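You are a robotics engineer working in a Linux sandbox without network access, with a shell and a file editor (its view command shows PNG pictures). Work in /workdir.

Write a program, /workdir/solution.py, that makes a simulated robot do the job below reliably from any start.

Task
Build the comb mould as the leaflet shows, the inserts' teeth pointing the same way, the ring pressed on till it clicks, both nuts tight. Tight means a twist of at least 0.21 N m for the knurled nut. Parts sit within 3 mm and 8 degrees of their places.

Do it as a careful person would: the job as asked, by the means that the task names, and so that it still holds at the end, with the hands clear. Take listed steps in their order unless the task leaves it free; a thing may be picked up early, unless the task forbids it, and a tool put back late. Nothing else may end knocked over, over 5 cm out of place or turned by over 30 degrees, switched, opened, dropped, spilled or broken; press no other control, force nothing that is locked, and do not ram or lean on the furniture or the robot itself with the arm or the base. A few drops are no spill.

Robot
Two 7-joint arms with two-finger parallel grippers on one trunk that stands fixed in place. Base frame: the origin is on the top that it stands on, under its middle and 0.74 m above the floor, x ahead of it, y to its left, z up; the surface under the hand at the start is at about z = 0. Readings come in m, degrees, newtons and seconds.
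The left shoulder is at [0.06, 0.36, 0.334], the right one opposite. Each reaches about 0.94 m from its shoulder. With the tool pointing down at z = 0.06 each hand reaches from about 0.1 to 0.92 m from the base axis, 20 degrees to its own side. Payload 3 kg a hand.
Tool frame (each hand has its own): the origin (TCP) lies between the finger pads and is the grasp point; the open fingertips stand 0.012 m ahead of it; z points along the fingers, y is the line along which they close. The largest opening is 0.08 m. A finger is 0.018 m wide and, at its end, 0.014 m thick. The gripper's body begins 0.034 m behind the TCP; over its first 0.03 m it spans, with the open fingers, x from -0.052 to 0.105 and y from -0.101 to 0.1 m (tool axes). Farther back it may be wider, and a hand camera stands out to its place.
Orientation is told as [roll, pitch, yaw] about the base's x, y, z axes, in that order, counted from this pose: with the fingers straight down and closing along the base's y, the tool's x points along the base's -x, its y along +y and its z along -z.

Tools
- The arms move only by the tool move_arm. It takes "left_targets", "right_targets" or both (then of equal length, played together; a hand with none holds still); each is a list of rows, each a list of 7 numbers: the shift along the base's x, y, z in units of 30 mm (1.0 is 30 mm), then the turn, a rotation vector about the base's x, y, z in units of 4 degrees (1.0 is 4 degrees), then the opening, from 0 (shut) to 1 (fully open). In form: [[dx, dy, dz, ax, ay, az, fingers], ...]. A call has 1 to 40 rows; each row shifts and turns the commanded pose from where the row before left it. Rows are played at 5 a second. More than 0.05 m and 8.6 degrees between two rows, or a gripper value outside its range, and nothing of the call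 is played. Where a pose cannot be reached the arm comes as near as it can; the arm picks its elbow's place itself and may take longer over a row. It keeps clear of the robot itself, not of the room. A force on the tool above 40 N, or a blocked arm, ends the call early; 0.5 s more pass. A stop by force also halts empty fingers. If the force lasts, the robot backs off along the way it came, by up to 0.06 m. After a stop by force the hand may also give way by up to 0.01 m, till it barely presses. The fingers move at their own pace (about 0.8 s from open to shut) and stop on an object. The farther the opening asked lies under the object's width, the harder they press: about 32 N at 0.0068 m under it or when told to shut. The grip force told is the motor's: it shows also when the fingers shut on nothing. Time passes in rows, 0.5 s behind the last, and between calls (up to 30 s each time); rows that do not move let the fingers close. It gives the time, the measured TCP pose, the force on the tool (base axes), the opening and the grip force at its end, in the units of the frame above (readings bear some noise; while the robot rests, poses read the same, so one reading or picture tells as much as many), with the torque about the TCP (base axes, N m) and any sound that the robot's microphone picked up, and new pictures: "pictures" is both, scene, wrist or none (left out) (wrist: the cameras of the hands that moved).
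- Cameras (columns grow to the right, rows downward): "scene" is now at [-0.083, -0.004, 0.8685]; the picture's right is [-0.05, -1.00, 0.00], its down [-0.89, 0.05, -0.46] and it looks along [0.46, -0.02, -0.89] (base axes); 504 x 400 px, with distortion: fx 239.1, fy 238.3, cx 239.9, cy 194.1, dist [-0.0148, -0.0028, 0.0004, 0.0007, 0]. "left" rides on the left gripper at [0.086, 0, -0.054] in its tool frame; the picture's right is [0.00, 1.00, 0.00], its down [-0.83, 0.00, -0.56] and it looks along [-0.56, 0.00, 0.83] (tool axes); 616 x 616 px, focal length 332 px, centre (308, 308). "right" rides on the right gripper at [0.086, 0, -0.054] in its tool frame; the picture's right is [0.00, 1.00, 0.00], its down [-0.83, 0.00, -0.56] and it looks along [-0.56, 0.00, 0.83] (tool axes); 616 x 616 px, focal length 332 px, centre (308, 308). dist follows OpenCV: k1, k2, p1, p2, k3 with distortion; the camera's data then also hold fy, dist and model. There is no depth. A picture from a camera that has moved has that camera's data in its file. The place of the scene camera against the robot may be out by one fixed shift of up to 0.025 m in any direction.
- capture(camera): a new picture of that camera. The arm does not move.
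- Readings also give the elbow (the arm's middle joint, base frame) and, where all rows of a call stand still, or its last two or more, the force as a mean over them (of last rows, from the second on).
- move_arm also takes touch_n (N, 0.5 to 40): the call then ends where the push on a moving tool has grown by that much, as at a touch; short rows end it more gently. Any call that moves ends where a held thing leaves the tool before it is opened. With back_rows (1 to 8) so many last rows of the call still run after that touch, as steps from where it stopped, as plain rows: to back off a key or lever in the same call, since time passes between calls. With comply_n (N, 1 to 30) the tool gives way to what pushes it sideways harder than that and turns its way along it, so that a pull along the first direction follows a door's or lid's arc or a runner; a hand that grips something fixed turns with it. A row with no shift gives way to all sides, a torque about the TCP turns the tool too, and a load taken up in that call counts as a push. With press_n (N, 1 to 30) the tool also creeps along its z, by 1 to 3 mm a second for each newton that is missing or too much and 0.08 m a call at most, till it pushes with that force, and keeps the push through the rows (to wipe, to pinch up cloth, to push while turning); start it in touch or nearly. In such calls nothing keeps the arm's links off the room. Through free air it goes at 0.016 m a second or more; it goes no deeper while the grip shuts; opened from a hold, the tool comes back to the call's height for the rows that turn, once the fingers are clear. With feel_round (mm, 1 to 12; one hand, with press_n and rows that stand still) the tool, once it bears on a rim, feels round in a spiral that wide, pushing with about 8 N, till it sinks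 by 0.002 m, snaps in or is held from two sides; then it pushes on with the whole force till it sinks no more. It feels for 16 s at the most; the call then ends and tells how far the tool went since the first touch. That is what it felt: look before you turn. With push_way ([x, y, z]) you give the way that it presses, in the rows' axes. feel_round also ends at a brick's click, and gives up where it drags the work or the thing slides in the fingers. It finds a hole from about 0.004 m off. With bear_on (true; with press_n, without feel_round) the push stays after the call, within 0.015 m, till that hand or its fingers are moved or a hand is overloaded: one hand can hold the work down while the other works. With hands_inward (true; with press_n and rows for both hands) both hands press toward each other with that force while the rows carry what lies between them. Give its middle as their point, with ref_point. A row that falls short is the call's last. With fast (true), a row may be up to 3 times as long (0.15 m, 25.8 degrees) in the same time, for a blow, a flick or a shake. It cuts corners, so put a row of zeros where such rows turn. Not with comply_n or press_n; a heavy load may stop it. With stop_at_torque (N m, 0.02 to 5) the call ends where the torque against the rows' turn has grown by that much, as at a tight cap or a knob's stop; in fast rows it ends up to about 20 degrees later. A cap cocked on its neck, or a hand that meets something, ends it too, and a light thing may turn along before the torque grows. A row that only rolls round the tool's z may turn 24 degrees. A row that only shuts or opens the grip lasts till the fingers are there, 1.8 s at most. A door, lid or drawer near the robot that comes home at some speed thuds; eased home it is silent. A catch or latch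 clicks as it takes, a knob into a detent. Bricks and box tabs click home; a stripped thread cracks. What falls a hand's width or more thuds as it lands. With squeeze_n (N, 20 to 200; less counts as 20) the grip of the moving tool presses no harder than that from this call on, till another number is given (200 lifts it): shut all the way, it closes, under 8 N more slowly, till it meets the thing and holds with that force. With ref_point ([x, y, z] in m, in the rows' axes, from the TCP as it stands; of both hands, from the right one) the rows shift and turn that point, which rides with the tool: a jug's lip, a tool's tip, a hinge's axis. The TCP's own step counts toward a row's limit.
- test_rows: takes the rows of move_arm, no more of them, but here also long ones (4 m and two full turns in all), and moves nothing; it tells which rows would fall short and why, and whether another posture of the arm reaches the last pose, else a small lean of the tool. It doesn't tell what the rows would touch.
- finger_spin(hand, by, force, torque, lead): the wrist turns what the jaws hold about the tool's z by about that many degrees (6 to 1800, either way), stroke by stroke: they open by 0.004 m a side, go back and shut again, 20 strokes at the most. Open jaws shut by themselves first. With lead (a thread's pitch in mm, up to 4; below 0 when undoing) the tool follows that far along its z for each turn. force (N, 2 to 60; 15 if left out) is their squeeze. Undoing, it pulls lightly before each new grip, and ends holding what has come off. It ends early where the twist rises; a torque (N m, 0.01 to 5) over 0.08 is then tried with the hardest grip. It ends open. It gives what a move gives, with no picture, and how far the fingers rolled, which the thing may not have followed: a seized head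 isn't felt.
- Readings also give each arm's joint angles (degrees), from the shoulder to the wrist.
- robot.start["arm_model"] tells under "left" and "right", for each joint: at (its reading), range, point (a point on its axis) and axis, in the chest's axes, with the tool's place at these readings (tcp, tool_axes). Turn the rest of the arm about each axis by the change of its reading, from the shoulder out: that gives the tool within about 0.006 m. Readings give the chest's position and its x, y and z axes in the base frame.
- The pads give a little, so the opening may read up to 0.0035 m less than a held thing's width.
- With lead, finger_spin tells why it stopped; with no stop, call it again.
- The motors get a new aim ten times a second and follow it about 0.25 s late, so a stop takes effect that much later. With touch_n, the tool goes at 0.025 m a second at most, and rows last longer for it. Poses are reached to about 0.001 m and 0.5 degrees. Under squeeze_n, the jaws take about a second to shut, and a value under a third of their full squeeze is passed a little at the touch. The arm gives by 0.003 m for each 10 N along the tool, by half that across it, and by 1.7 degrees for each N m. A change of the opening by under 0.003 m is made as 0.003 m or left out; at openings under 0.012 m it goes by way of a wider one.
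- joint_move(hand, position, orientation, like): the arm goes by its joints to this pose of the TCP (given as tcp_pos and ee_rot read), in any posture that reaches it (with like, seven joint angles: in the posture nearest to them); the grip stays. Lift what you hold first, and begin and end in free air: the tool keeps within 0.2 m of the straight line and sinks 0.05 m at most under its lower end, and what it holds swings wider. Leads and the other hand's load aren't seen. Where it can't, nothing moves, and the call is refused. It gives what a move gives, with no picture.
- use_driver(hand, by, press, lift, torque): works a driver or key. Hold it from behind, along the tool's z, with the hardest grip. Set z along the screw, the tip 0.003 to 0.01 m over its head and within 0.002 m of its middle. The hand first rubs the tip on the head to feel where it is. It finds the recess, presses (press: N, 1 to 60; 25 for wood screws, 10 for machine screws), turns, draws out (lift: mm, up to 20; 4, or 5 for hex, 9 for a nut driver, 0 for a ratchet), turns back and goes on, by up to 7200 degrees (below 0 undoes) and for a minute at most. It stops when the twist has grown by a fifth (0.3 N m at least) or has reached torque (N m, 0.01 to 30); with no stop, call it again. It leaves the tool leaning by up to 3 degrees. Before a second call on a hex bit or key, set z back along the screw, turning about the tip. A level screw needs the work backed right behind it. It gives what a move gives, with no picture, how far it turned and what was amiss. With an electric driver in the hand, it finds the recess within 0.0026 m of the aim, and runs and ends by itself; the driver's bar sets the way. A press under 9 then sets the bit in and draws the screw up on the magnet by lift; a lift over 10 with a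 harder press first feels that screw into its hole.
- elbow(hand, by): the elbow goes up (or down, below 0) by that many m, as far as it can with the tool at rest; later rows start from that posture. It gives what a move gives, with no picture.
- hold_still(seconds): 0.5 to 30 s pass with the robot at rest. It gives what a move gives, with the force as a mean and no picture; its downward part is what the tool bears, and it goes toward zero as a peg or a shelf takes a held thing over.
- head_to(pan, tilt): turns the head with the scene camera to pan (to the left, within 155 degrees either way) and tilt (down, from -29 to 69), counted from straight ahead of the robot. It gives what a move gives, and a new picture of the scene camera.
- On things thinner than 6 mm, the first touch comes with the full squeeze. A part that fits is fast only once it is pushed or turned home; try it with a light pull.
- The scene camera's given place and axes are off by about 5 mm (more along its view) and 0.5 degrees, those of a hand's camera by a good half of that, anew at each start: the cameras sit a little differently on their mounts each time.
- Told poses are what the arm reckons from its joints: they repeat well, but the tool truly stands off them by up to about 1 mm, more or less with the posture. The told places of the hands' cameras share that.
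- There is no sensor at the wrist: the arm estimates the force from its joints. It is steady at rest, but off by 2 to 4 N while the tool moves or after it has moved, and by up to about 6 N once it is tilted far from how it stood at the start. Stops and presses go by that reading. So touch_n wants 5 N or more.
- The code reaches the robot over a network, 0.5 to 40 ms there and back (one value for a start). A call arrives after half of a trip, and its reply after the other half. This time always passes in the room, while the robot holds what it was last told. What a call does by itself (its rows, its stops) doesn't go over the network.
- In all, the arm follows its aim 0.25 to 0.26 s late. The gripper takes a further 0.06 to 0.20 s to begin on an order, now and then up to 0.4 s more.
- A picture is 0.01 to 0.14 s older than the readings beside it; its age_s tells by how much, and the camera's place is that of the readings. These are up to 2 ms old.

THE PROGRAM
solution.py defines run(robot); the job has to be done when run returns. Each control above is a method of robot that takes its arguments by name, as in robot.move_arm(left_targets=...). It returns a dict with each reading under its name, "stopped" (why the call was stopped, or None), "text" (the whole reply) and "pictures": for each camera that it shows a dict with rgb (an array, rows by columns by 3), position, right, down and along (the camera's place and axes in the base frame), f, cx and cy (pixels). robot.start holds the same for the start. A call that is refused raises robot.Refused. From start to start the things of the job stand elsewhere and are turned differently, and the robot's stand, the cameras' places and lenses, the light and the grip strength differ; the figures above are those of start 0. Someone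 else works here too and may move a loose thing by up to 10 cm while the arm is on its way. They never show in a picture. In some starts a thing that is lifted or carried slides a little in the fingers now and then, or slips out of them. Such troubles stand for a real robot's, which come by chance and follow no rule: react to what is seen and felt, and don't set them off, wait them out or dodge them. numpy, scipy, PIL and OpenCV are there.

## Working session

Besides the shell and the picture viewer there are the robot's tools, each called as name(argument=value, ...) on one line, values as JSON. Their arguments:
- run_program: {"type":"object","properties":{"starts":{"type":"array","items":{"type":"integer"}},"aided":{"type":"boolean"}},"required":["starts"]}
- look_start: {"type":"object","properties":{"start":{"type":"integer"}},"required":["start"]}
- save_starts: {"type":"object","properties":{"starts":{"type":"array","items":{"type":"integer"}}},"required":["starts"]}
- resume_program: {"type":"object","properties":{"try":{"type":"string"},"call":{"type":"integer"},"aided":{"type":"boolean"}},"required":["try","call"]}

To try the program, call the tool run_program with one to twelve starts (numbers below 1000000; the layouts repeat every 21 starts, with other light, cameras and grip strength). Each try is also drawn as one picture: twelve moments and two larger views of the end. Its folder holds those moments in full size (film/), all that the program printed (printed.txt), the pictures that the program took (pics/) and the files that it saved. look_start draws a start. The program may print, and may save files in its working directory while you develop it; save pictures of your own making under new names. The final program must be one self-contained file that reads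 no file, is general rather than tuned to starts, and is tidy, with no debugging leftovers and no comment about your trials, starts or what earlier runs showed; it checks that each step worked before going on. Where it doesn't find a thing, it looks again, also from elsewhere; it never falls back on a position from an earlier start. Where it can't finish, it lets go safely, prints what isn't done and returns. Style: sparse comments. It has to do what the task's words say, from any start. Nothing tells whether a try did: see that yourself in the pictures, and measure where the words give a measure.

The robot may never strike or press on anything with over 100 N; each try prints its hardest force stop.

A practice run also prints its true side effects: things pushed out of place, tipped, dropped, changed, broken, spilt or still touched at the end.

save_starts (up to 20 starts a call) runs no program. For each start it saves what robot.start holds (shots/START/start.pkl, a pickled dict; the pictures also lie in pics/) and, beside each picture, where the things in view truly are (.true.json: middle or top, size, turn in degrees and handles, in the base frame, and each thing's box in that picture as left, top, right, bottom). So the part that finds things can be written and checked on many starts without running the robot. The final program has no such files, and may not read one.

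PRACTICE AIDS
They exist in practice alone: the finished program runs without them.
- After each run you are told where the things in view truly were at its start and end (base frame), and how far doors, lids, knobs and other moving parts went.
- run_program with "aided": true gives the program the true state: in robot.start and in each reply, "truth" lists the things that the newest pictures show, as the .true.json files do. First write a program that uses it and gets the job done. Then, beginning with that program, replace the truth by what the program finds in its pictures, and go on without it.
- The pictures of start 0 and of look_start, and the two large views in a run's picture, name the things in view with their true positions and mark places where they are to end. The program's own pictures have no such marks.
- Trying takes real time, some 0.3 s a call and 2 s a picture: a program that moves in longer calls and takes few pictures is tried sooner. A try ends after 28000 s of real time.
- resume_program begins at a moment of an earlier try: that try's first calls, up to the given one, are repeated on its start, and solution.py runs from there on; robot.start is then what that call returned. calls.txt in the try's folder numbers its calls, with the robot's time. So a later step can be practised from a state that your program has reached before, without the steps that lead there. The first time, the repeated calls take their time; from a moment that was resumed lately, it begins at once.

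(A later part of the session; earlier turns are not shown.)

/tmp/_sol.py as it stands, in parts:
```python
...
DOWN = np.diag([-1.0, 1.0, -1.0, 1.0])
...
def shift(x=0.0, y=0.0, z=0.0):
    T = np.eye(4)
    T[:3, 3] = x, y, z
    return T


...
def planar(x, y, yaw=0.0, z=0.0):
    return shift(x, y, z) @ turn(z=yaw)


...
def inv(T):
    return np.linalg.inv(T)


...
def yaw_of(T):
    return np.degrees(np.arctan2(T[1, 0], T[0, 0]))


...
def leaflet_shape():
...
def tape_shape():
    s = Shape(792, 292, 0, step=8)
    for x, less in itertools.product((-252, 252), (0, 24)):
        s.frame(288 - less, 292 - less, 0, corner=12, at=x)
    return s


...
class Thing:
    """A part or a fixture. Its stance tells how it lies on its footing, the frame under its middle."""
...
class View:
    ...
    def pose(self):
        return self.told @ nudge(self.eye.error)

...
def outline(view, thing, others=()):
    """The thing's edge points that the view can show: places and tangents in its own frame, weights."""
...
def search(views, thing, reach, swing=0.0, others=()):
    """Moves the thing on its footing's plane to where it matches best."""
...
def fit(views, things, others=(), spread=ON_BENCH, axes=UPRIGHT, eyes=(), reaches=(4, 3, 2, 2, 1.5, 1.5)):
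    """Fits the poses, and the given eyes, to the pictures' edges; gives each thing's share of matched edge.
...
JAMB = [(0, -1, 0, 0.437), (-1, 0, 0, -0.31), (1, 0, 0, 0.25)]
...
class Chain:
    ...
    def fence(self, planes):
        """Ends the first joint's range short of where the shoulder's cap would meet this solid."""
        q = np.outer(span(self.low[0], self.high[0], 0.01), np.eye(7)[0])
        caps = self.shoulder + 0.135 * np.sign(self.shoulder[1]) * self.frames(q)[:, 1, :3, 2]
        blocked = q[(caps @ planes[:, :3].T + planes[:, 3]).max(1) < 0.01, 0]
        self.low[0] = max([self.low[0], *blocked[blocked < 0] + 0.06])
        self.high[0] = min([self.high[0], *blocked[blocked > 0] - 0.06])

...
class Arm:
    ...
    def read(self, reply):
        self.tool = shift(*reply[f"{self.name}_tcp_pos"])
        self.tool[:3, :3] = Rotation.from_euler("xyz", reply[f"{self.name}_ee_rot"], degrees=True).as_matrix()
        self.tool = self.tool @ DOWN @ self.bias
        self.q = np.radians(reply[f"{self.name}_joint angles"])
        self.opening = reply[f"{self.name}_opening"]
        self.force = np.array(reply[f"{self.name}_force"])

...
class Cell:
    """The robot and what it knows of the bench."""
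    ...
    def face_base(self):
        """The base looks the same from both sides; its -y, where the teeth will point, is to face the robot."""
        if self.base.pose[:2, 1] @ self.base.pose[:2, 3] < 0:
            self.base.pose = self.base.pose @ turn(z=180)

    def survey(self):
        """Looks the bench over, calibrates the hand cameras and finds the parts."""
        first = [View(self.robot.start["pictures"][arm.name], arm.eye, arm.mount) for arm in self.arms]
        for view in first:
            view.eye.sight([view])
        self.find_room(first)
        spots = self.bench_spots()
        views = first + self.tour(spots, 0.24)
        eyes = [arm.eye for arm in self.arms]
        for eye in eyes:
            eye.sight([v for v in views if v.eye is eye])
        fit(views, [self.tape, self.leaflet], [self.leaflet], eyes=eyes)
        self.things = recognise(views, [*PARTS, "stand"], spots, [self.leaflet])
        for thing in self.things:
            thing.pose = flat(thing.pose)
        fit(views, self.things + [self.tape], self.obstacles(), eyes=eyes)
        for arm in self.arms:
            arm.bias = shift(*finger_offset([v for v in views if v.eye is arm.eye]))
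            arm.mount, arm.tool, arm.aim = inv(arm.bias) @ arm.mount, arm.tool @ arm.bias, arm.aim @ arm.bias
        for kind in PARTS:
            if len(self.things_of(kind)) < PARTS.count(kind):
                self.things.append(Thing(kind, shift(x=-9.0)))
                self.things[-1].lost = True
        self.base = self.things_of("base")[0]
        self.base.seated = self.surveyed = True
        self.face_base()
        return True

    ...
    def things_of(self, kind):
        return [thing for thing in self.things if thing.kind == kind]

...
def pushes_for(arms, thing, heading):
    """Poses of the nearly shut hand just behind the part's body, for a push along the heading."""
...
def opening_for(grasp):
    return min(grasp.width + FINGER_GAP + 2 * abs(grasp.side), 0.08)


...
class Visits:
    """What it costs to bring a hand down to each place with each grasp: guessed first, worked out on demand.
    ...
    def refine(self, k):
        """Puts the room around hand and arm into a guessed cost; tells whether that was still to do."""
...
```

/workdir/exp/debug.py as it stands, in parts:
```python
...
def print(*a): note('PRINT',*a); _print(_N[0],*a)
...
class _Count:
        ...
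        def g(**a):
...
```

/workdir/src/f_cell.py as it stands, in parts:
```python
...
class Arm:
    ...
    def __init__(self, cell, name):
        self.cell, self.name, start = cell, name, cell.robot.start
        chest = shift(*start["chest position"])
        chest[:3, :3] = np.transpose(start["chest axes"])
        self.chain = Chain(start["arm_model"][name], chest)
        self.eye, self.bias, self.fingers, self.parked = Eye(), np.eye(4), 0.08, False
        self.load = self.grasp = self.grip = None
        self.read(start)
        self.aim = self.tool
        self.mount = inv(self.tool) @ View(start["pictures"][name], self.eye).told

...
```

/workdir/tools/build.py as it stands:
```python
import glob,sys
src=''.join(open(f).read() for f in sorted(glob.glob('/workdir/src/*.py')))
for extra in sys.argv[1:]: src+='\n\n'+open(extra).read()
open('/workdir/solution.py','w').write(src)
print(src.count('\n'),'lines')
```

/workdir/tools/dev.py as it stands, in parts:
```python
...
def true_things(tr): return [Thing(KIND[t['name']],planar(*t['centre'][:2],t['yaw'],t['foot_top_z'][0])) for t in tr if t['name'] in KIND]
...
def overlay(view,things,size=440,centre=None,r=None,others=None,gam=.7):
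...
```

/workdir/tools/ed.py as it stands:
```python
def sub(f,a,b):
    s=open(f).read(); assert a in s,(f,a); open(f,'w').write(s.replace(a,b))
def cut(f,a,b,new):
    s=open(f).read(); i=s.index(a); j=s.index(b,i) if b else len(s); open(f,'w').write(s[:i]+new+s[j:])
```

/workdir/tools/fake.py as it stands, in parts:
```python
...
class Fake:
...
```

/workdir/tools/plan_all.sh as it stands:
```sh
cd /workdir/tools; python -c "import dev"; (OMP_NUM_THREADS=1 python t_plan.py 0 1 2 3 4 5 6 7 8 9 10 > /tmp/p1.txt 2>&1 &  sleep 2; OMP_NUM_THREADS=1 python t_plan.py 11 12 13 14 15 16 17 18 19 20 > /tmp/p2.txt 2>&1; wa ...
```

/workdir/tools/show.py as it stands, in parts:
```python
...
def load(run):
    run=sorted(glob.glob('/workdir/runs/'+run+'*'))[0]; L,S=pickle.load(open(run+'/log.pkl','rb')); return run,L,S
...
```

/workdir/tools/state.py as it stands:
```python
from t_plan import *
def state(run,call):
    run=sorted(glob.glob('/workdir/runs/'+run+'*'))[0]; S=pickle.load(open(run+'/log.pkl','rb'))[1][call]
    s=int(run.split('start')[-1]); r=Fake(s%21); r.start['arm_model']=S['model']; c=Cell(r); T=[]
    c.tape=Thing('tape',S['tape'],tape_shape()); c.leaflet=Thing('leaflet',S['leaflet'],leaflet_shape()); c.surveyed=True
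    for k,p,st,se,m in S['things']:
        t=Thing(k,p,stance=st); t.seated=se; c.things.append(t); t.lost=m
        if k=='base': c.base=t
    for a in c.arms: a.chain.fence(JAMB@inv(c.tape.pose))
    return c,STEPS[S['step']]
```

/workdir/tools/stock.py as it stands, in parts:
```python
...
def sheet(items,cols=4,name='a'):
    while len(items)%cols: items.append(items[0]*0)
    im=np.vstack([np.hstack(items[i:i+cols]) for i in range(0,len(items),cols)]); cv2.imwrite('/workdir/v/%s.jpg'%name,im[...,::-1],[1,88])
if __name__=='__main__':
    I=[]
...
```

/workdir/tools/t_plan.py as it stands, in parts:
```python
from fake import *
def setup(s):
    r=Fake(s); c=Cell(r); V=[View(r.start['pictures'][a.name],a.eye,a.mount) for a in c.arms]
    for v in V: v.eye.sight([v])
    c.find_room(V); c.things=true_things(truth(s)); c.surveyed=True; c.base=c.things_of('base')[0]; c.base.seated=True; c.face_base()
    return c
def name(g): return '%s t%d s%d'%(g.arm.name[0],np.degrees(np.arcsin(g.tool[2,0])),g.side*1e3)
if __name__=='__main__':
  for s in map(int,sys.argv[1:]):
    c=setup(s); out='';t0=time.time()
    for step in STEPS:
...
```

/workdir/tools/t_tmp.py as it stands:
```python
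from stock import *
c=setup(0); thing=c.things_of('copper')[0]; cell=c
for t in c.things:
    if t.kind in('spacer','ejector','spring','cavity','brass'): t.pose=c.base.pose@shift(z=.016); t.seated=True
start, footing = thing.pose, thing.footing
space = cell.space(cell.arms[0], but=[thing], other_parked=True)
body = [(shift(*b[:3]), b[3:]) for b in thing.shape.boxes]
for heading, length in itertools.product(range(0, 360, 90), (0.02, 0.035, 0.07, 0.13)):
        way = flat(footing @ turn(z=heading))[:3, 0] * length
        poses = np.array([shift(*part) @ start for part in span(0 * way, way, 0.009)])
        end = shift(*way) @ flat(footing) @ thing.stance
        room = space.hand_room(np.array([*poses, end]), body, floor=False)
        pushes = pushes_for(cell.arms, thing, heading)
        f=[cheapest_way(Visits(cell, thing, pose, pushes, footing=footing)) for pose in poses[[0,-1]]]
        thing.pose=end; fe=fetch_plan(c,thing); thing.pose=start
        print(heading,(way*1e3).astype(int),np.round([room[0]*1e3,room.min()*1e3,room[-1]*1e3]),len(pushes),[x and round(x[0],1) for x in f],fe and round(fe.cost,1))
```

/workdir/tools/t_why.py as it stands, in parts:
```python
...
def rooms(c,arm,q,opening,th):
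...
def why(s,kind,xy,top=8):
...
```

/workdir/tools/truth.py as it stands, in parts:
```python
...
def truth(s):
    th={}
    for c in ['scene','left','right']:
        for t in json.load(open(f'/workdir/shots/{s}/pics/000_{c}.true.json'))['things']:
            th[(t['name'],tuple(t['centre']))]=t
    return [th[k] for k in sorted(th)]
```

```bash
cd /workdir; grep -H "== \(copper\|cavity\)" runs/040_start105/notes.txt runs/036_start63/notes.txt runs/021_start0/notes.txt | cut -c1-120; cd tools; cat >> t_tmp.py <<'EOF'
from t_why import rooms
pushes = pushes_for(cell.arms, thing, 270); V=Visits(cell,thing,start,pushes,footing=footing); R=[]
for k in np.argwhere(np.isfinite(V.cost)):
    k=tuple(k); g=V.grasps[k[-1]]; r=rooms(c,g.arm,V.q[k],opening_for(g),thing); c0=V.cost[k]; V.refine(k)
    R.append((r[0][1],name(g),round(yaw_of(V.tools[k]@DOWN)),round(g.cost,1),round(c0,1),round(V.cost[k],1),r))
for r in sorted(R,key=lambda r:-r[0])[:10]: print('  ',*r[1:])
from t_why import why
why(0,'copper',(.143,.202))
EOF
python t_tmp.py | tail -20
```

```text
runs/040_start105/notes.txt:240 331s == cavity ('fetch', 'right', 3.6, None, 0)
runs/040_start105/notes.txt:258 360s == cavity ('direct', 'right', 1.1, np.float64(0.0), 0)
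runs/040_start105/notes.txt:282 386s == cavity ('fetch', 'right', 2.0, None, 0)
runs/040_start105/notes.txt:298 409s == cavity ('direct', 'right', 1.1, np.float64(0.0), 0)
runs/040_start105/notes.txt:372 500s == copper ('fetch', 'left', 3.8, None, 52)
runs/040_start105/notes.txt:389 523s == copper ('direct', 'left', 3.1, np.float64(0.0), 0)
runs/036_start63/notes.txt:656 1101s == cavity shove
runs/036_start63/notes.txt:666 1127s == cavity ('direct', 'right', 1.2, np.float64(0.0), 0)
runs/036_start63/notes.txt:737 1208s == copper shove
runs/036_start63/notes.txt:749 1241s == copper ('fetch', 'right', 4.2, None, 52)
runs/036_start63/notes.txt:757 1254s == copper ('fetch', 'right', 4.3, None, 52)
runs/036_start63/notes.txt:775 1279s == copper ('direct', 'right', 2.9, np.float64(0.0), 0)
runs/021_start0/notes.txt:225 322s == cavity ('fetch', 'right', 3.5, None, 0)
runs/021_start0/notes.txt:243 353s == cavity ('direct', 'right', 1.1, np.float64(0.0), 0)
runs/021_start0/notes.txt:314 439s == copper ('fetch', 'left', 3.6, None, 52)
runs/021_start0/notes.txt:332 465s == copper ('direct', 'left', 3.0, np.float64(0.0), 0)
270 [-119  -50    0] [52. 50. 60.] 358 [np.float64(14.2), np.float64(4.3)] 5.8
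   r t25 s0 -97 9.6 11.1 14.2 [(('leaf', 'h3'), 2), (('leaf', 'h6'), 7), (('post', 'c6'), 12)]
   r t-24 s0 83 9.6 11.1 14.2 [(('leaf', 'h2'), 2), (('post', 'c6'), 12), (('leaf', 'h0'), 12)]
   r t0 s0 173 9.0 10.0 inf [(('oped', 'c9'), 2), (('leaf', 'h4'), 7), (('leaf', 'c8'), 18)]
   r t-14 s0 -157 7.4 8.4 inf [(('oped', 'h4'), 1), (('leaf', 'c8'), 3), (('leaf', 'h4'), 5)]
   r t14 s0 -97 9.4 10.5 inf [(('leaf', 'h3'), -1), (('leaf', 'h6'), 5), (('leaf', 'h4'), 7)]
   r t-14 s0 83 9.4 10.4 inf [(('leaf', 'h2'), -1), (('leaf', 'h4'), 7), (('leaf', 'h5'), 10)]
   r t14 s0 -97 2.4 3.5 inf [(('leaf', 'h4'), -2), (('leaf', 'h3'), 6), (('leaf', 'h6'), 13)]
   r t25 s0 -67 8.6 11.4 inf [(('leaf', 'h3'), -2), (('leaf', 'h4'), 2), (('leaf', 'h1'), 10)]
   r t0 s0 -7 9.0 10.1 inf [(('leaf', 'h5'), -2), (('leaf', 'h4'), 7), (('oped', 'h6'), 18)]
   r t-14 s0 83 2.4 3.4 inf [(('leaf', 'h4'), -2), (('leaf', 'h2'), 6), (('leaf', 'h5'), 16)]
0 copper [143. 202.] -67
   l t52 s0 -67 [(('leaf', 'h4'), 6), (('spacer0', 'h4'), 13), (('cavity0', 'h4'), 19)]
   r t52 s0 -67 [(('leaf', 'h4'), 6), (('spacer0', 'h4'), 13), (('cavity0', 'h4'), 19)]
   l t45 s0 -67 [(('leaf', 'h4'), 3), (('leaf', 'h3'), 21), (('spacer0', 'h4'), 21)]
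   r t45 s0 -67 [(('leaf', 'h4'), 3), (('leaf', 'h3'), 21), (('spacer0', 'h4'), 21)]
   l t52 s0 -67 [(('leaf', 'h4'), 1), (('spacer0', 'h4'), 16), (('leaf', 'h3'), 21)]
   r t52 s0 -67 [(('leaf', 'h4'), 1), (('spacer0', 'h4'), 16), (('leaf', 'h3'), 21)]
   l t35 s0 -67 [(('leaf', 'h4'), 0), (('leaf', 'h3'), 22), (('spacer0', 'h4'), 32)]
   r t35 s0 -67 [(('leaf', 'h4'), 0), (('leaf', 'h3'), 22), (('post', 'c5'), 30)]
```

```bash
cd /workdir/tools; cat > t_tmp.py <<'EOF'
from stock import *
import collections
D=collections.defaultdict(list)
for f in sorted(glob.glob('/workdir/runs/0[2-4]*/log.pkl')):
    try: S=pickle.load(open(f,'rb'))[1]
    except Exception: continue
    if not S or min(S)>100: continue
    S=S[min(S)]; s=int(f.split('start')[1].split('/')[0]); L=S['leaflet']; T=S['tape']
    D[s%21].append(np.r_[L[:3,3]*1e3,yaw_of(L),T[:2,3]*1e3,yaw_of(T)])
for k in sorted(D):
    a=np.array(D[k]); tr=[t for t in truth(k) if t['name']=='leaflet']
    print(k,len(a),a.mean(0),'ptp',np.ptp(a,axis=0),tr and (tr[0]['centre'],tr[0]['yaw']))
c=setup(0); print(c.leaflet.pose[:3,3]*1e3,yaw_of(c.leaflet.pose))
EOF
python t_tmp.py
```

```text
0 3 [431.09 288.88   0.55   1.84 480.04  34.39  -0.01] ptp [1.66 3.07 0.73 1.15 0.46 0.37 0.04] ([0.432, 0.293, 0.133], 1.0)
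1 1 [397.15 325.51   0.8   -0.01 530.    34.2   -0.03] ptp [0. 0. 0. 0. 0. 0. 0.] []
2 2 [698.12 218.97   0.7  -90.8  435.33 169.63 -90.07] ptp [0.03 0.07 0.07 0.   0.   0.1  0.  ] []
3 1 [443.04 321.06   0.75  -3.18 530.28  34.84  -0.03] ptp [0. 0. 0. 0. 0. 0. 0.] []
4 1 [458.18 317.02   0.77  -2.68 529.68  35.17   0.03] ptp [0. 0. 0. 0. 0. 0. 0.] ([0.459, 0.32, 0.133], -3.0)
5 1 [466.64 310.47   0.59   5.77 480.75  36.02   0.03] ptp [0. 0. 0. 0. 0. 0. 0.] []
6 2 [ 599.7   -72.01   -0.13 -132.78  356.96   95.73 -134.94] ptp [0.07 0.09 0.01 0.01 0.02 0.01 0.  ] ([0.602, -0.074, 0.133], -133.0)
7 2 [499.34 298.63   0.89  -1.69 529.44  35.17  -0.  ] ptp [6.32 0.4  0.44 0.01 0.13 0.09 0.06] ([0.503, 0.301, 0.133], -2.0)
8 3 [432.17 314.47   0.72   0.76 530.29  35.14   0.  ] ptp [0.24 0.4  1.22 0.12 0.26 0.57 0.07] []
9 2 [503.79 333.05   0.69   0.64 529.61  34.38   0.03] ptp [0.2  0.   0.06 0.02 0.02 0.1  0.01] []
10 1 [ 551.65  -85.08    0.91 -133.69  357.61   96.45 -134.95] ptp [0. 0. 0. 0. 0. 0. 0.] []
11 2 [434.13 331.04  -0.08  -0.07 479.36  35.38   0.01] ptp [1.21 0.41 0.37 0.03 0.07 0.02 0.01] ([0.437, 0.333, 0.133], 0.0)
12 1 [730.76 235.6    0.72 -89.45 434.95 169.66 -89.91] ptp [0. 0. 0. 0. 0. 0. 0.] ([0.734, 0.236, 0.133], -90.0)
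13 2 [ 595.23   52.86    0.67  -42.48  399.09 -138.34  -44.94] ptp [0.1  0.01 0.03 0.02 0.02 0.06 0.01] []
14 4 [393.85 318.1    0.8    1.43 430.21  35.03   0.  ] ptp [1.63 0.98 0.45 0.25 1.6  0.89 0.15] ([0.394, 0.321, 0.133], 1.0)
15 1 [707.74 308.83   0.26 -87.5  435.5  169.5  -89.93] ptp [0. 0. 0. 0. 0. 0. 0.] ([0.71, 0.309, 0.133], -87.0)
16 3 [ 610.03  -72.91    0.13 -133.91  357.74   95.68 -134.96] ptp [2.13 0.36 0.96 0.38 0.09 0.45 0.01] ([0.611, -0.074, 0.133], -134.0)
17 5 [399.49 323.37   0.56   1.71 430.85  35.32   0.03] ptp [2.88 1.5  0.41 0.58 2.1  1.24 0.11] []
18 2 [400.53 320.87   0.48   1.59 529.73  34.89  -0.02] ptp [0.04 0.2  0.27 0.09 0.24 0.02 0.01] []
19 2 [440.95 328.72   0.51   1.1  529.75  34.97   0.02] ptp [0.32 0.26 0.17 0.05 0.76 0.25 0.  ] ([0.441, 0.332, 0.133], 1.0)
20 3 [496.29 300.11   1.15   5.64 530.09  35.33   0.02] ptp [0.69 0.95 0.26 0.05 0.46 1.07 0.05] ([0.497, 0.303, 0.133], 6.0)
[430.38 287.83   0.01] 2.227655065981302
```

```bash
cd /workdir/tools; ls ../runs/036_start63/pics | head -12; cat ../runs/036_start63/pics/$(ls ../runs/036_start63/pics | grep json | sed -n 5p) | head -c 600; cat fake.py | head -40; du -sh ../runs; df -h /workdir | tail -1
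```

```text
000_left.json
000_left.png
000_right.json
000_right.png
000_scene.json
000_scene.png
005_left.json
005_left.png
009_left.json
009_left.png
012_left.json
012_left.png
{"position": [0.5857, 0.0144, 0.2952], "right": [0.0013, -1.0, 0.0021], "down": [-0.8251, 0.0001, 0.565], "along": [-0.565, -0.0024, -0.8251], "f": 332.0, "cx": 308.0, "cy": 308.0, "age_s": 0.047}# kinematic stand-in for the robot (planning tests only)
from dev import *
class Fake:
    class Refused(Exception): pass
    def __init__(s,n):
        s.start=pickle.load(open(f'/workdir/shots/{n}/start.pkl','rb')); s.r=dict(s.start); s.r['stopped']=None; s.n=0
    def joint_move(s,hand,position,orientation,like):
        s.r[hand+'_tcp_pos']=position; s.r[hand+'_ee_rot']=orientation; s.r[hand+'_joint angles']=like; s.n+=1; return s.r
    def hold_still(s,**k): return s.r
    def move_arm(s,**k): return s.r
    def capture(s,camera): return s.start
4.0G	../runs
/dev/vda        252G  5.6G   76G   7% /
```

```bash
cd /workdir/tools; cat > replay.py <<'EOF'
# replays a run's survey pictures through Cell.survey
from stock import *
import json
def pic(f):
    p=json.load(open(f[:-4]+'.json')); p['rgb']=cv2.imread(f)[...,::-1]; return p
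def replay(run,upto=None):
    run=sorted(glob.glob('/workdir/runs/'+run+'*'))[0]; S=pickle.load(open(run+'/log.pkl','rb'))[1]; first=min(S); S=S[first]
    s=int(run.split('start')[-1]); r=Fake(s%21); r.start['arm_model']=S['model']
    c=Cell(r); r.start['pictures']={k:pic(run+'/pics/000_%s.png'%k) for k in ('left','right','scene')}
    for a,d in zip(c.arms,S['arms']): a.mount=d['own']['bias']@d['own']['mount']
    arms={a.name:a for a in c.arms}; F=[f for f in sorted(glob.glob(run+'/pics/*_[lr]*.png')) if 0<int(os.path.basename(f).split('_')[0])<=first]
    V=[]
    def tour(*a):
        V[:]=[View(pic(f),arms[n].eye,arms[n].mount) for f in F for n in [f.split('_')[-1][:-4]]]; return V
    c.tour=tour
    return c,V,S
if __name__=='__main__':
    I=[]
    for run in sys.argv[1:]:
        c,V,S=replay(run); rec=_sol.recognise; _sol.recognise=lambda *a,**k:1/0
        try: c.survey()
        except ZeroDivisionError: pass
        _sol.recognise=rec
        print(run,len(V),c.leaflet.pose[:3,3]*1e3,yaw_of(c.leaflet.pose),S['leaflet'][:3,3]*1e3,yaw_of(S['leaflet']))
        for v in sorted(V,key=lambda v:-len(outline(v,c.leaflet)[0]))[:3]: I.append(overlay(v,[c.leaflet],520,r=310))
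    sheet(I,3)
EOF
python replay.py 036_start63 040_start105
```

```text
Traceback (most recent call last):
  File "/workdir/tools/replay.py", line 20, in <module>
    c,V,S=replay(run); rec=_sol.recognise; _sol.recognise=lambda *a,**k:1/0
                           ^^^^
NameError: name '_sol' is not defined
```

View /workdir/v/a.jpg

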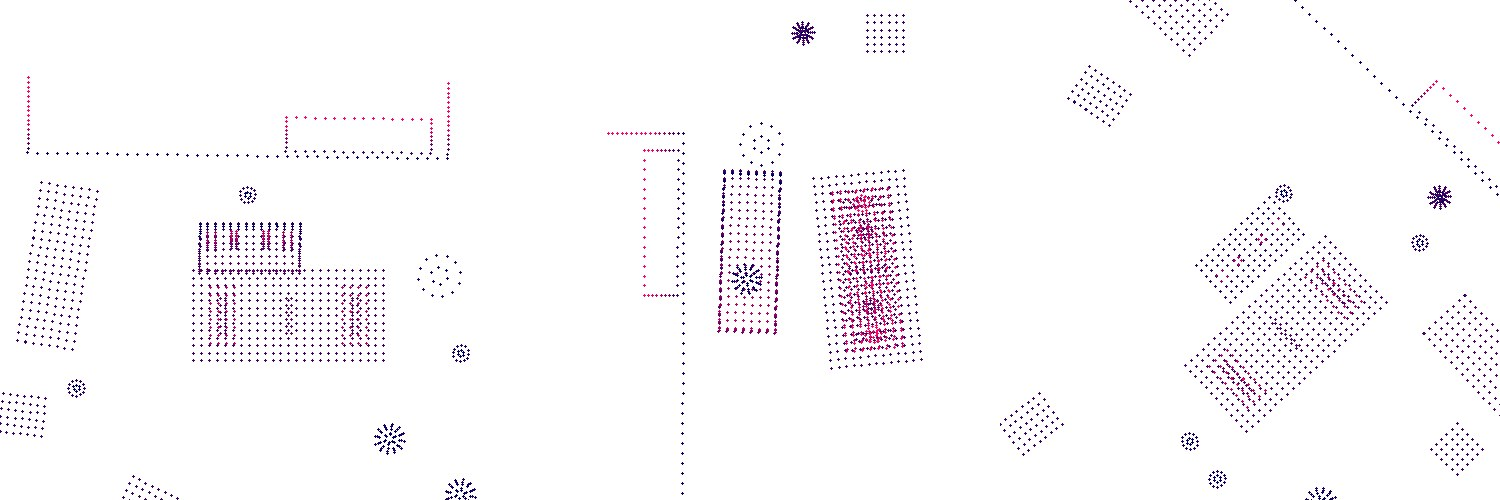

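```bash
cd /workdir/tools; sed -i 's/^import json/import json,_sol/' replay.py; python replay.py 036_start63 040_start105
```

```text
036_start63 14 [430.13 286.85   0.06] 2.617716050428468 [430.14 286.96   0.06] 2.5955011536066657
040_start105 14 [431.69 289.64   0.8 ] 1.4812612140684862 [431.79 289.63   0.79] 1.4794788989409902
```

View /workdir/v/a.jpg

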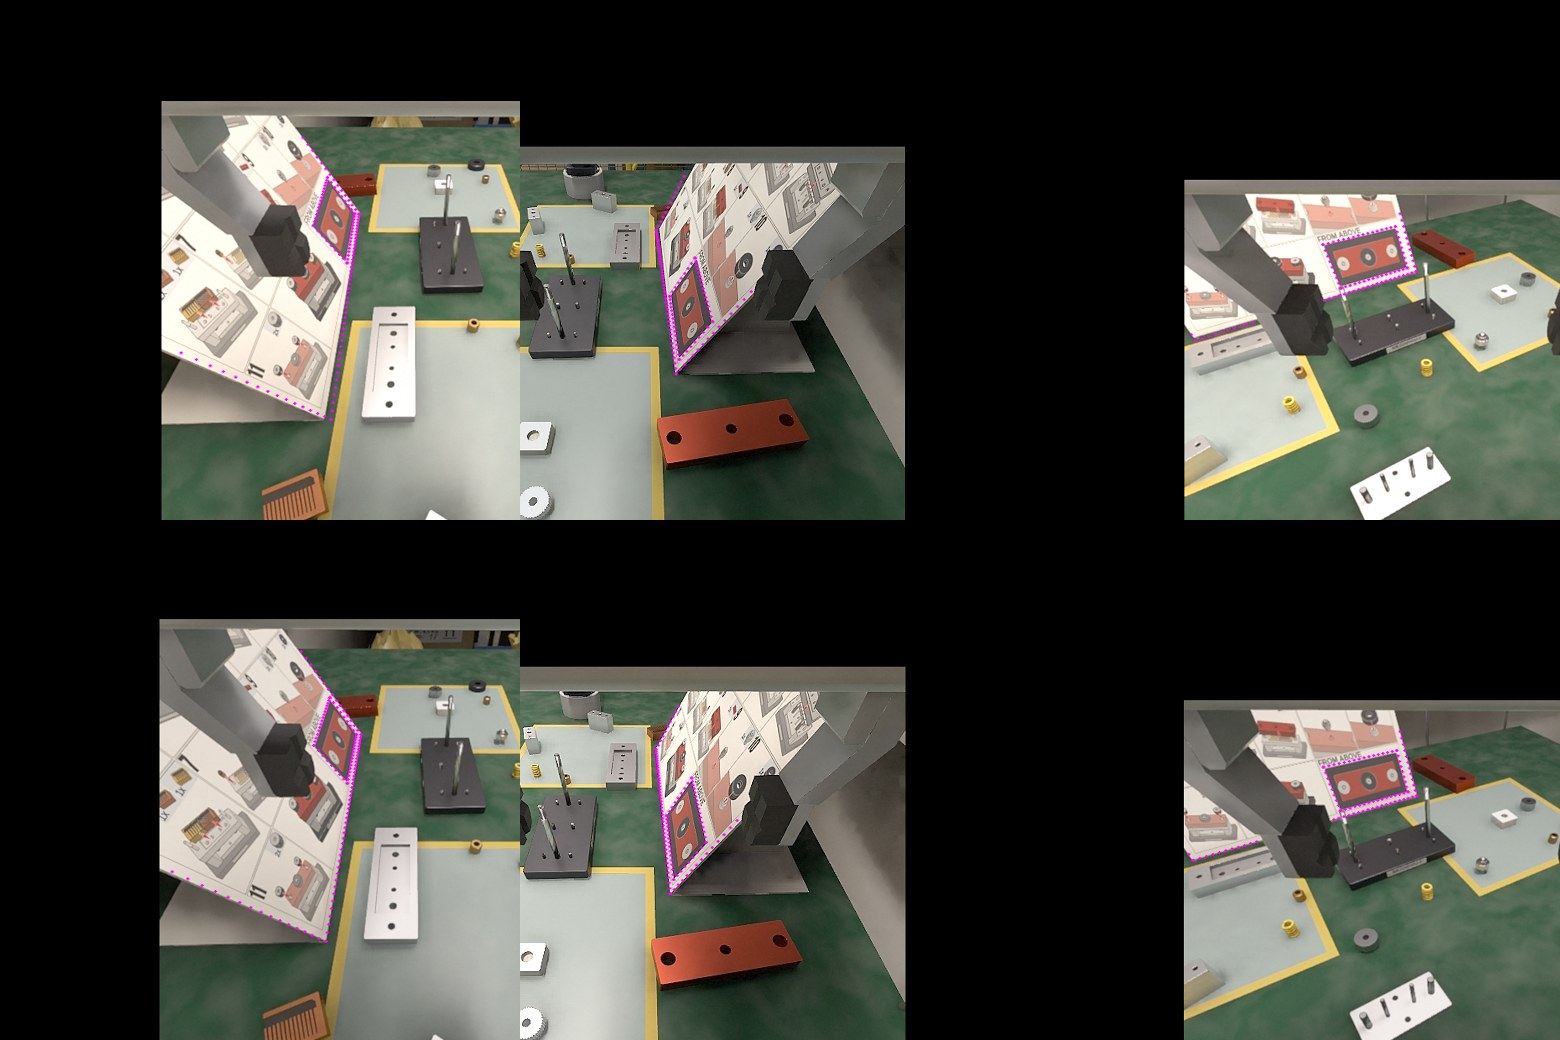

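```bash
cd /workdir && python - <<'EOF'
import sys; sys.path.insert(0,'tools')
from ed import *
sub('src/f_cell.py','''        fit(views, [self.tape, self.leaflet], [self.leaflet], eyes=eyes)
''','''        fit(views, [self.tape], [self.leaflet], eyes=eyes)
        search(views, self.leaflet, 0.012, 3)
        fit(views, [self.tape, self.leaflet], [self.leaflet], eyes=eyes)
''')
EOF
cd tools; cat > t_tmp.py <<'EOF'
from replay import *
import _sol,collections
D=collections.defaultdict(list); _sol.recognise=lambda *a,**k:1/0
for f in sorted(glob.glob('/workdir/runs/0[2-4]*/log.pkl')):
    run=f.split('/')[-2]; s=int(run.split('start')[1])
    if s%21 not in (0,7,8,11,14,16,17,20) or run[:3] not in ('021','029','030','036','040','041'): continue
    c,V,S=replay(run); t=time.time()
    try: c.survey()
    except ZeroDivisionError: pass
    L=c.leaflet.pose; D[s%21].append(np.r_[L[:3,3]*1e3,yaw_of(L),[np.degrees(a.eye.error[3:]-d['error'][3:]).max() for a,d in zip(c.arms,S['arms'])]])
for k in sorted(D):
    a=np.array(D[k]); print(k,len(a),a.mean(0),'ptp',np.ptp(a,axis=0))
print(time.time()-t)
EOF
time python t_tmp.py
```

```text
Traceback (most recent call last):
  File "/workdir/tools/t_tmp.py", line 7, in <module>
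    c,V,S=replay(run); t=time.time()
          ~~~~~~^^^^^
  File "/workdir/tools/replay.py", line 7, in replay
    run=sorted(glob.glob('/workdir/runs/'+run+'*'))[0]; S=pickle.load(open(run+'/log.pkl','rb'))[1]; first=min(S); S=S[first]
                                                                                                           ~~~^^^
ValueError: min() iterable argument is empty

real	0m33.313s
user	0m32.232s
sys	0m1.386s
```

```bash
cd /workdir/tools; sed -i 's/^    c,V,S=replay(run); t=time.time()/    try: c,V,S=replay(run); t=time.time()\n    except ValueError: continue/' t_tmp.py; time python t_tmp.py
```

```text
0 3 [431.54 289.83   0.73   1.48   0.03   0.03] ptp [0.31 0.27 0.21 0.05 0.03 0.05]
7 2 [502.35 298.49   0.78  -1.69   0.06   0.01] ptp [0.47 0.2  0.4  0.03 0.03 0.03]
8 3 [432.31 314.53   0.9    0.71   0.03   0.09] ptp [0.3  0.37 0.5  0.13 0.07 0.06]
11 2 [436.52 330.32   0.52  -0.03   0.02   0.05] ptp [0.01 0.3  0.21 0.03 0.02 0.  ]
14 4 [393.96 318.08   0.82   1.41   0.05   0.04] ptp [1.53 0.91 0.46 0.14 0.05 0.06]
16 3 [ 608.61  -72.25    0.8  -134.21    0.02    0.09] ptp [0.12 1.14 0.12 0.15 0.02 0.09]
17 5 [399.73 323.65   0.73   1.6    0.07   0.06] ptp [2.69 1.36 0.66 0.11 0.12 0.08]
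20 3 [496.25 300.14   1.04   5.63   0.03   0.03] ptp [0.4  0.99 0.16 0.06 0.02 0.05]
8.23433518409729
real	3m23.673s
user	3m17.928s
sys	0m7.039s
```

```bash
cd /workdir/tools; cat > t_tmp.py <<'EOF'
from replay import *
import _sol
D={}; _sol.recognise=lambda *a,**k:1/0
for f in sorted(glob.glob('/workdir/runs/0[2-4]*/log.pkl'))[::-1]:
    run=f.split('/')[-2]; s=int(run.split('start')[1])
    if s%21 in D or run[:3] not in ('021','029','030','036','040','041'): continue
    try: c,V,S=replay(run)
    except ValueError: continue
    try: c.survey()
    except ZeroDivisionError: pass
    D[s%21]=(c.leaflet.pose,c.tape.pose)
pickle.dump(D,open('/workdir/shots/rooms.pkl','wb')); print(sorted(D))
EOF
python t_tmp.py
python - <<'EOF'
from ed import *
cut('t_plan.py','def setup','def name','''ROOMS=pickle.load(open('/workdir/shots/rooms.pkl','rb'))
def setup(s,seed=None):
    r=Fake(s); c=Cell(r); L,T=ROOMS[s%21]; c.tape=Thing('tape',T,tape_shape()); c.leaflet=Thing('leaflet',L,leaflet_shape())
    c.things=true_things(truth(s)); c.surveyed=True; c.base=c.things_of('base')[0]; c.base.seated=True; c.face_base()
    if seed:
        g=np.random.default_rng(seed); D=shift(*g.normal(size=2)*.0008)
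        for t in c.things+[c.leaflet,c.tape]: t.pose=D@t.pose@planar(*g.normal(size=2)*.0005,g.normal()*(.1 if t.kind in('leaflet','tape') else .5))
    for a in c.arms: a.chain.fence(JAMB@inv(c.tape.pose))
    return c
''')
sub('t_plan.py','''  for s in map(int,sys.argv[1:]):
    c=setup(s);''','''  for s in sys.argv[1:]:
    c=setup(*map(int,s.split(':')));''')
EOF
cat > plan_some.sh <<'EOF'
cd /workdir/tools; python -c "import dev"; A=("$@"); N=$((${#A[@]}/2))
(OMP_NUM_THREADS=1 python t_plan.py ${A[@]:0:$N} > /tmp/p1.txt 2>&1 &  sleep 2; OMP_NUM_THREADS=1 python t_plan.py ${A[@]:$N} > /tmp/p2.txt 2>&1; wait)
python - <<'E'
import re
for l in open('/tmp/p1.txt').read().split('\n')+open('/tmp/p2.txt').read().split('\n'):
    if not l: continue
    if not re.match(r'[0-9]',l): print(l[:200]); continue
    out=[m for m in re.findall(r'\[[a-z]{3,4} \[.*?\]\]|\[[a-z]{3,4} \[[^\]]*\] NOFETCH\]',l) if 'SHOVE' in m or 'NOF' in m or float(re.findall(r'([0-9.]+) ->',m)[0])>3.5]
    print(l.split()[0],*[re.sub(r' ->.*','',o) for o in out],*[m for m in re.findall(r'[a-z]{3,4}:[lr][0-9.]+\S*',l) if float(re.findall(r':[lr]([0-9.]+)',m)[0])>8],'NONE'*('NONE' in l))
E
EOF
time bash plan_some.sh 0 0:1 0:2 0:3 0:4 0:5 8 8:1 8:2 15 15:1 15:2
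```

```text
[0, 1, 2, 3, 4, 5, 6, 7, 8, 9, 10, 11, 12, 13, 14, 15, 16, 17, 18, 19, 20]
0 [cavi [0.3  0.12] r t0 s9 3.7 [copp [0.14 0.2 ] l t52 s-9 5.0 
0:1 [cavi [0.3  0.12] r t0 s9 3.7 [copp [0.14 0.2 ] l t52 s0 4.4 
0:2 [cavi [0.3  0.12] r t0 s9 4.8 [copp [0.14 0.2 ] l t52 s-9 5.2 
0:3 [copp [0.14 0.2 ] l t52 s0 4.8 
0:4 [copp [0.14 0.2 ] l t52 s0 3.8 
0:5 [copp [0.14 0.2 ] l t52 s-9 5.6 
8 [cavi [0.31 0.16] SHOVE l t-25 s0 [ 0.   -0.03  0.  ] r t0 s0 0.7 
8:1 [cavi [0.31 0.16] SHOVE l t-25 s0 [ 0.   -0.03  0.  ] r t0 s0 0.7 spri:l9.3d18 
8:2 [cavi [0.31 0.16] SHOVE l t-25 s0 [ 0.   -0.03  0.  ] r t0 s0 0.7 spri:l9.5d18 
15 [cavi [0.55 0.36] SHOVE l t-14 s0 [-0.03 -0.    0.  ] l t0 s0 0.6 
15:1 [cavi [0.55 0.37] SHOVE l t-14 s0 [-0.03 -0.    0.  ] l t0 s0 0.6 
15:2 [cavi [0.55 0.36] SHOVE l t-14 s0 [-0.03 -0.    0.  ] l t0 s0 0.6 
real	2m7.915s
user	2m55.792s
sys	0m0.975s
```

```bash
cd /workdir
cd tools; time bash plan_some.sh 1:1 2:1 3:1 4:1 5:1 6:1 7:1 9:1 10:1 11:1 12:1 13:1 14:1 16:1 17:1 18:1 19:1 20:1 1:2 2:2 3:2 4:2 5:2 6:2 7:2 9:2 10:2 11:2 12:2 13:2 14:2 16:2 17:2 18:2 19:2 20:2 | sort -n
```

```text
1:1 [top [0.81 0.3 ] l t25 s9 4.9 
1:2 [top [0.82 0.3 ] l t25 s9 4.9 
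2:1 
2:2 
3:1 [copp [0.08 0.09] r t-25 s9 5.0 [top [0.8  0.28] l t25 s0 4.5 
3:2 [copp [0.08 0.09] r t-25 s0 4.6 [top [0.8  0.28] l t25 s0 5.2 
4:1 
4:2 
5:1 
5:2 
6:1 
6:2 
7:1 [bush [0.9  0.23] l t45 s0 6.4 
7:2 [bush [0.9  0.23] l t45 s0 5.8 
9:1 
9:2 
10:1 [ring [ 0.15 -0.28] l t52 s0 5.0 
10:2 [ring [ 0.15 -0.28] l t52 s0 5.0 
11:1 
11:2 
12:1 spac:r8.7d18 
12:2 spac:r8.9d18 
13:1 
13:2 
14:1 [cavi [0.19 0.16] r t14 s0 3.7 ring:l8.8 
14:2 ring:l8.8 
16:1 [bras [0.19 0.33] l t52 s0 3.9 
16:2 [bras [0.19 0.33] r t45 s0 4.1 
17:1 
17:2 
18:1 
18:2 
19:1 
19:2 
20:1 
20:2 
real	1m59.444s
user	3m44.170s
sys	0m1.658s
```

```bash
cd /workdir; python tools/build.py exp/debug.py exp/drop.py
```

```text
2205 lines
```

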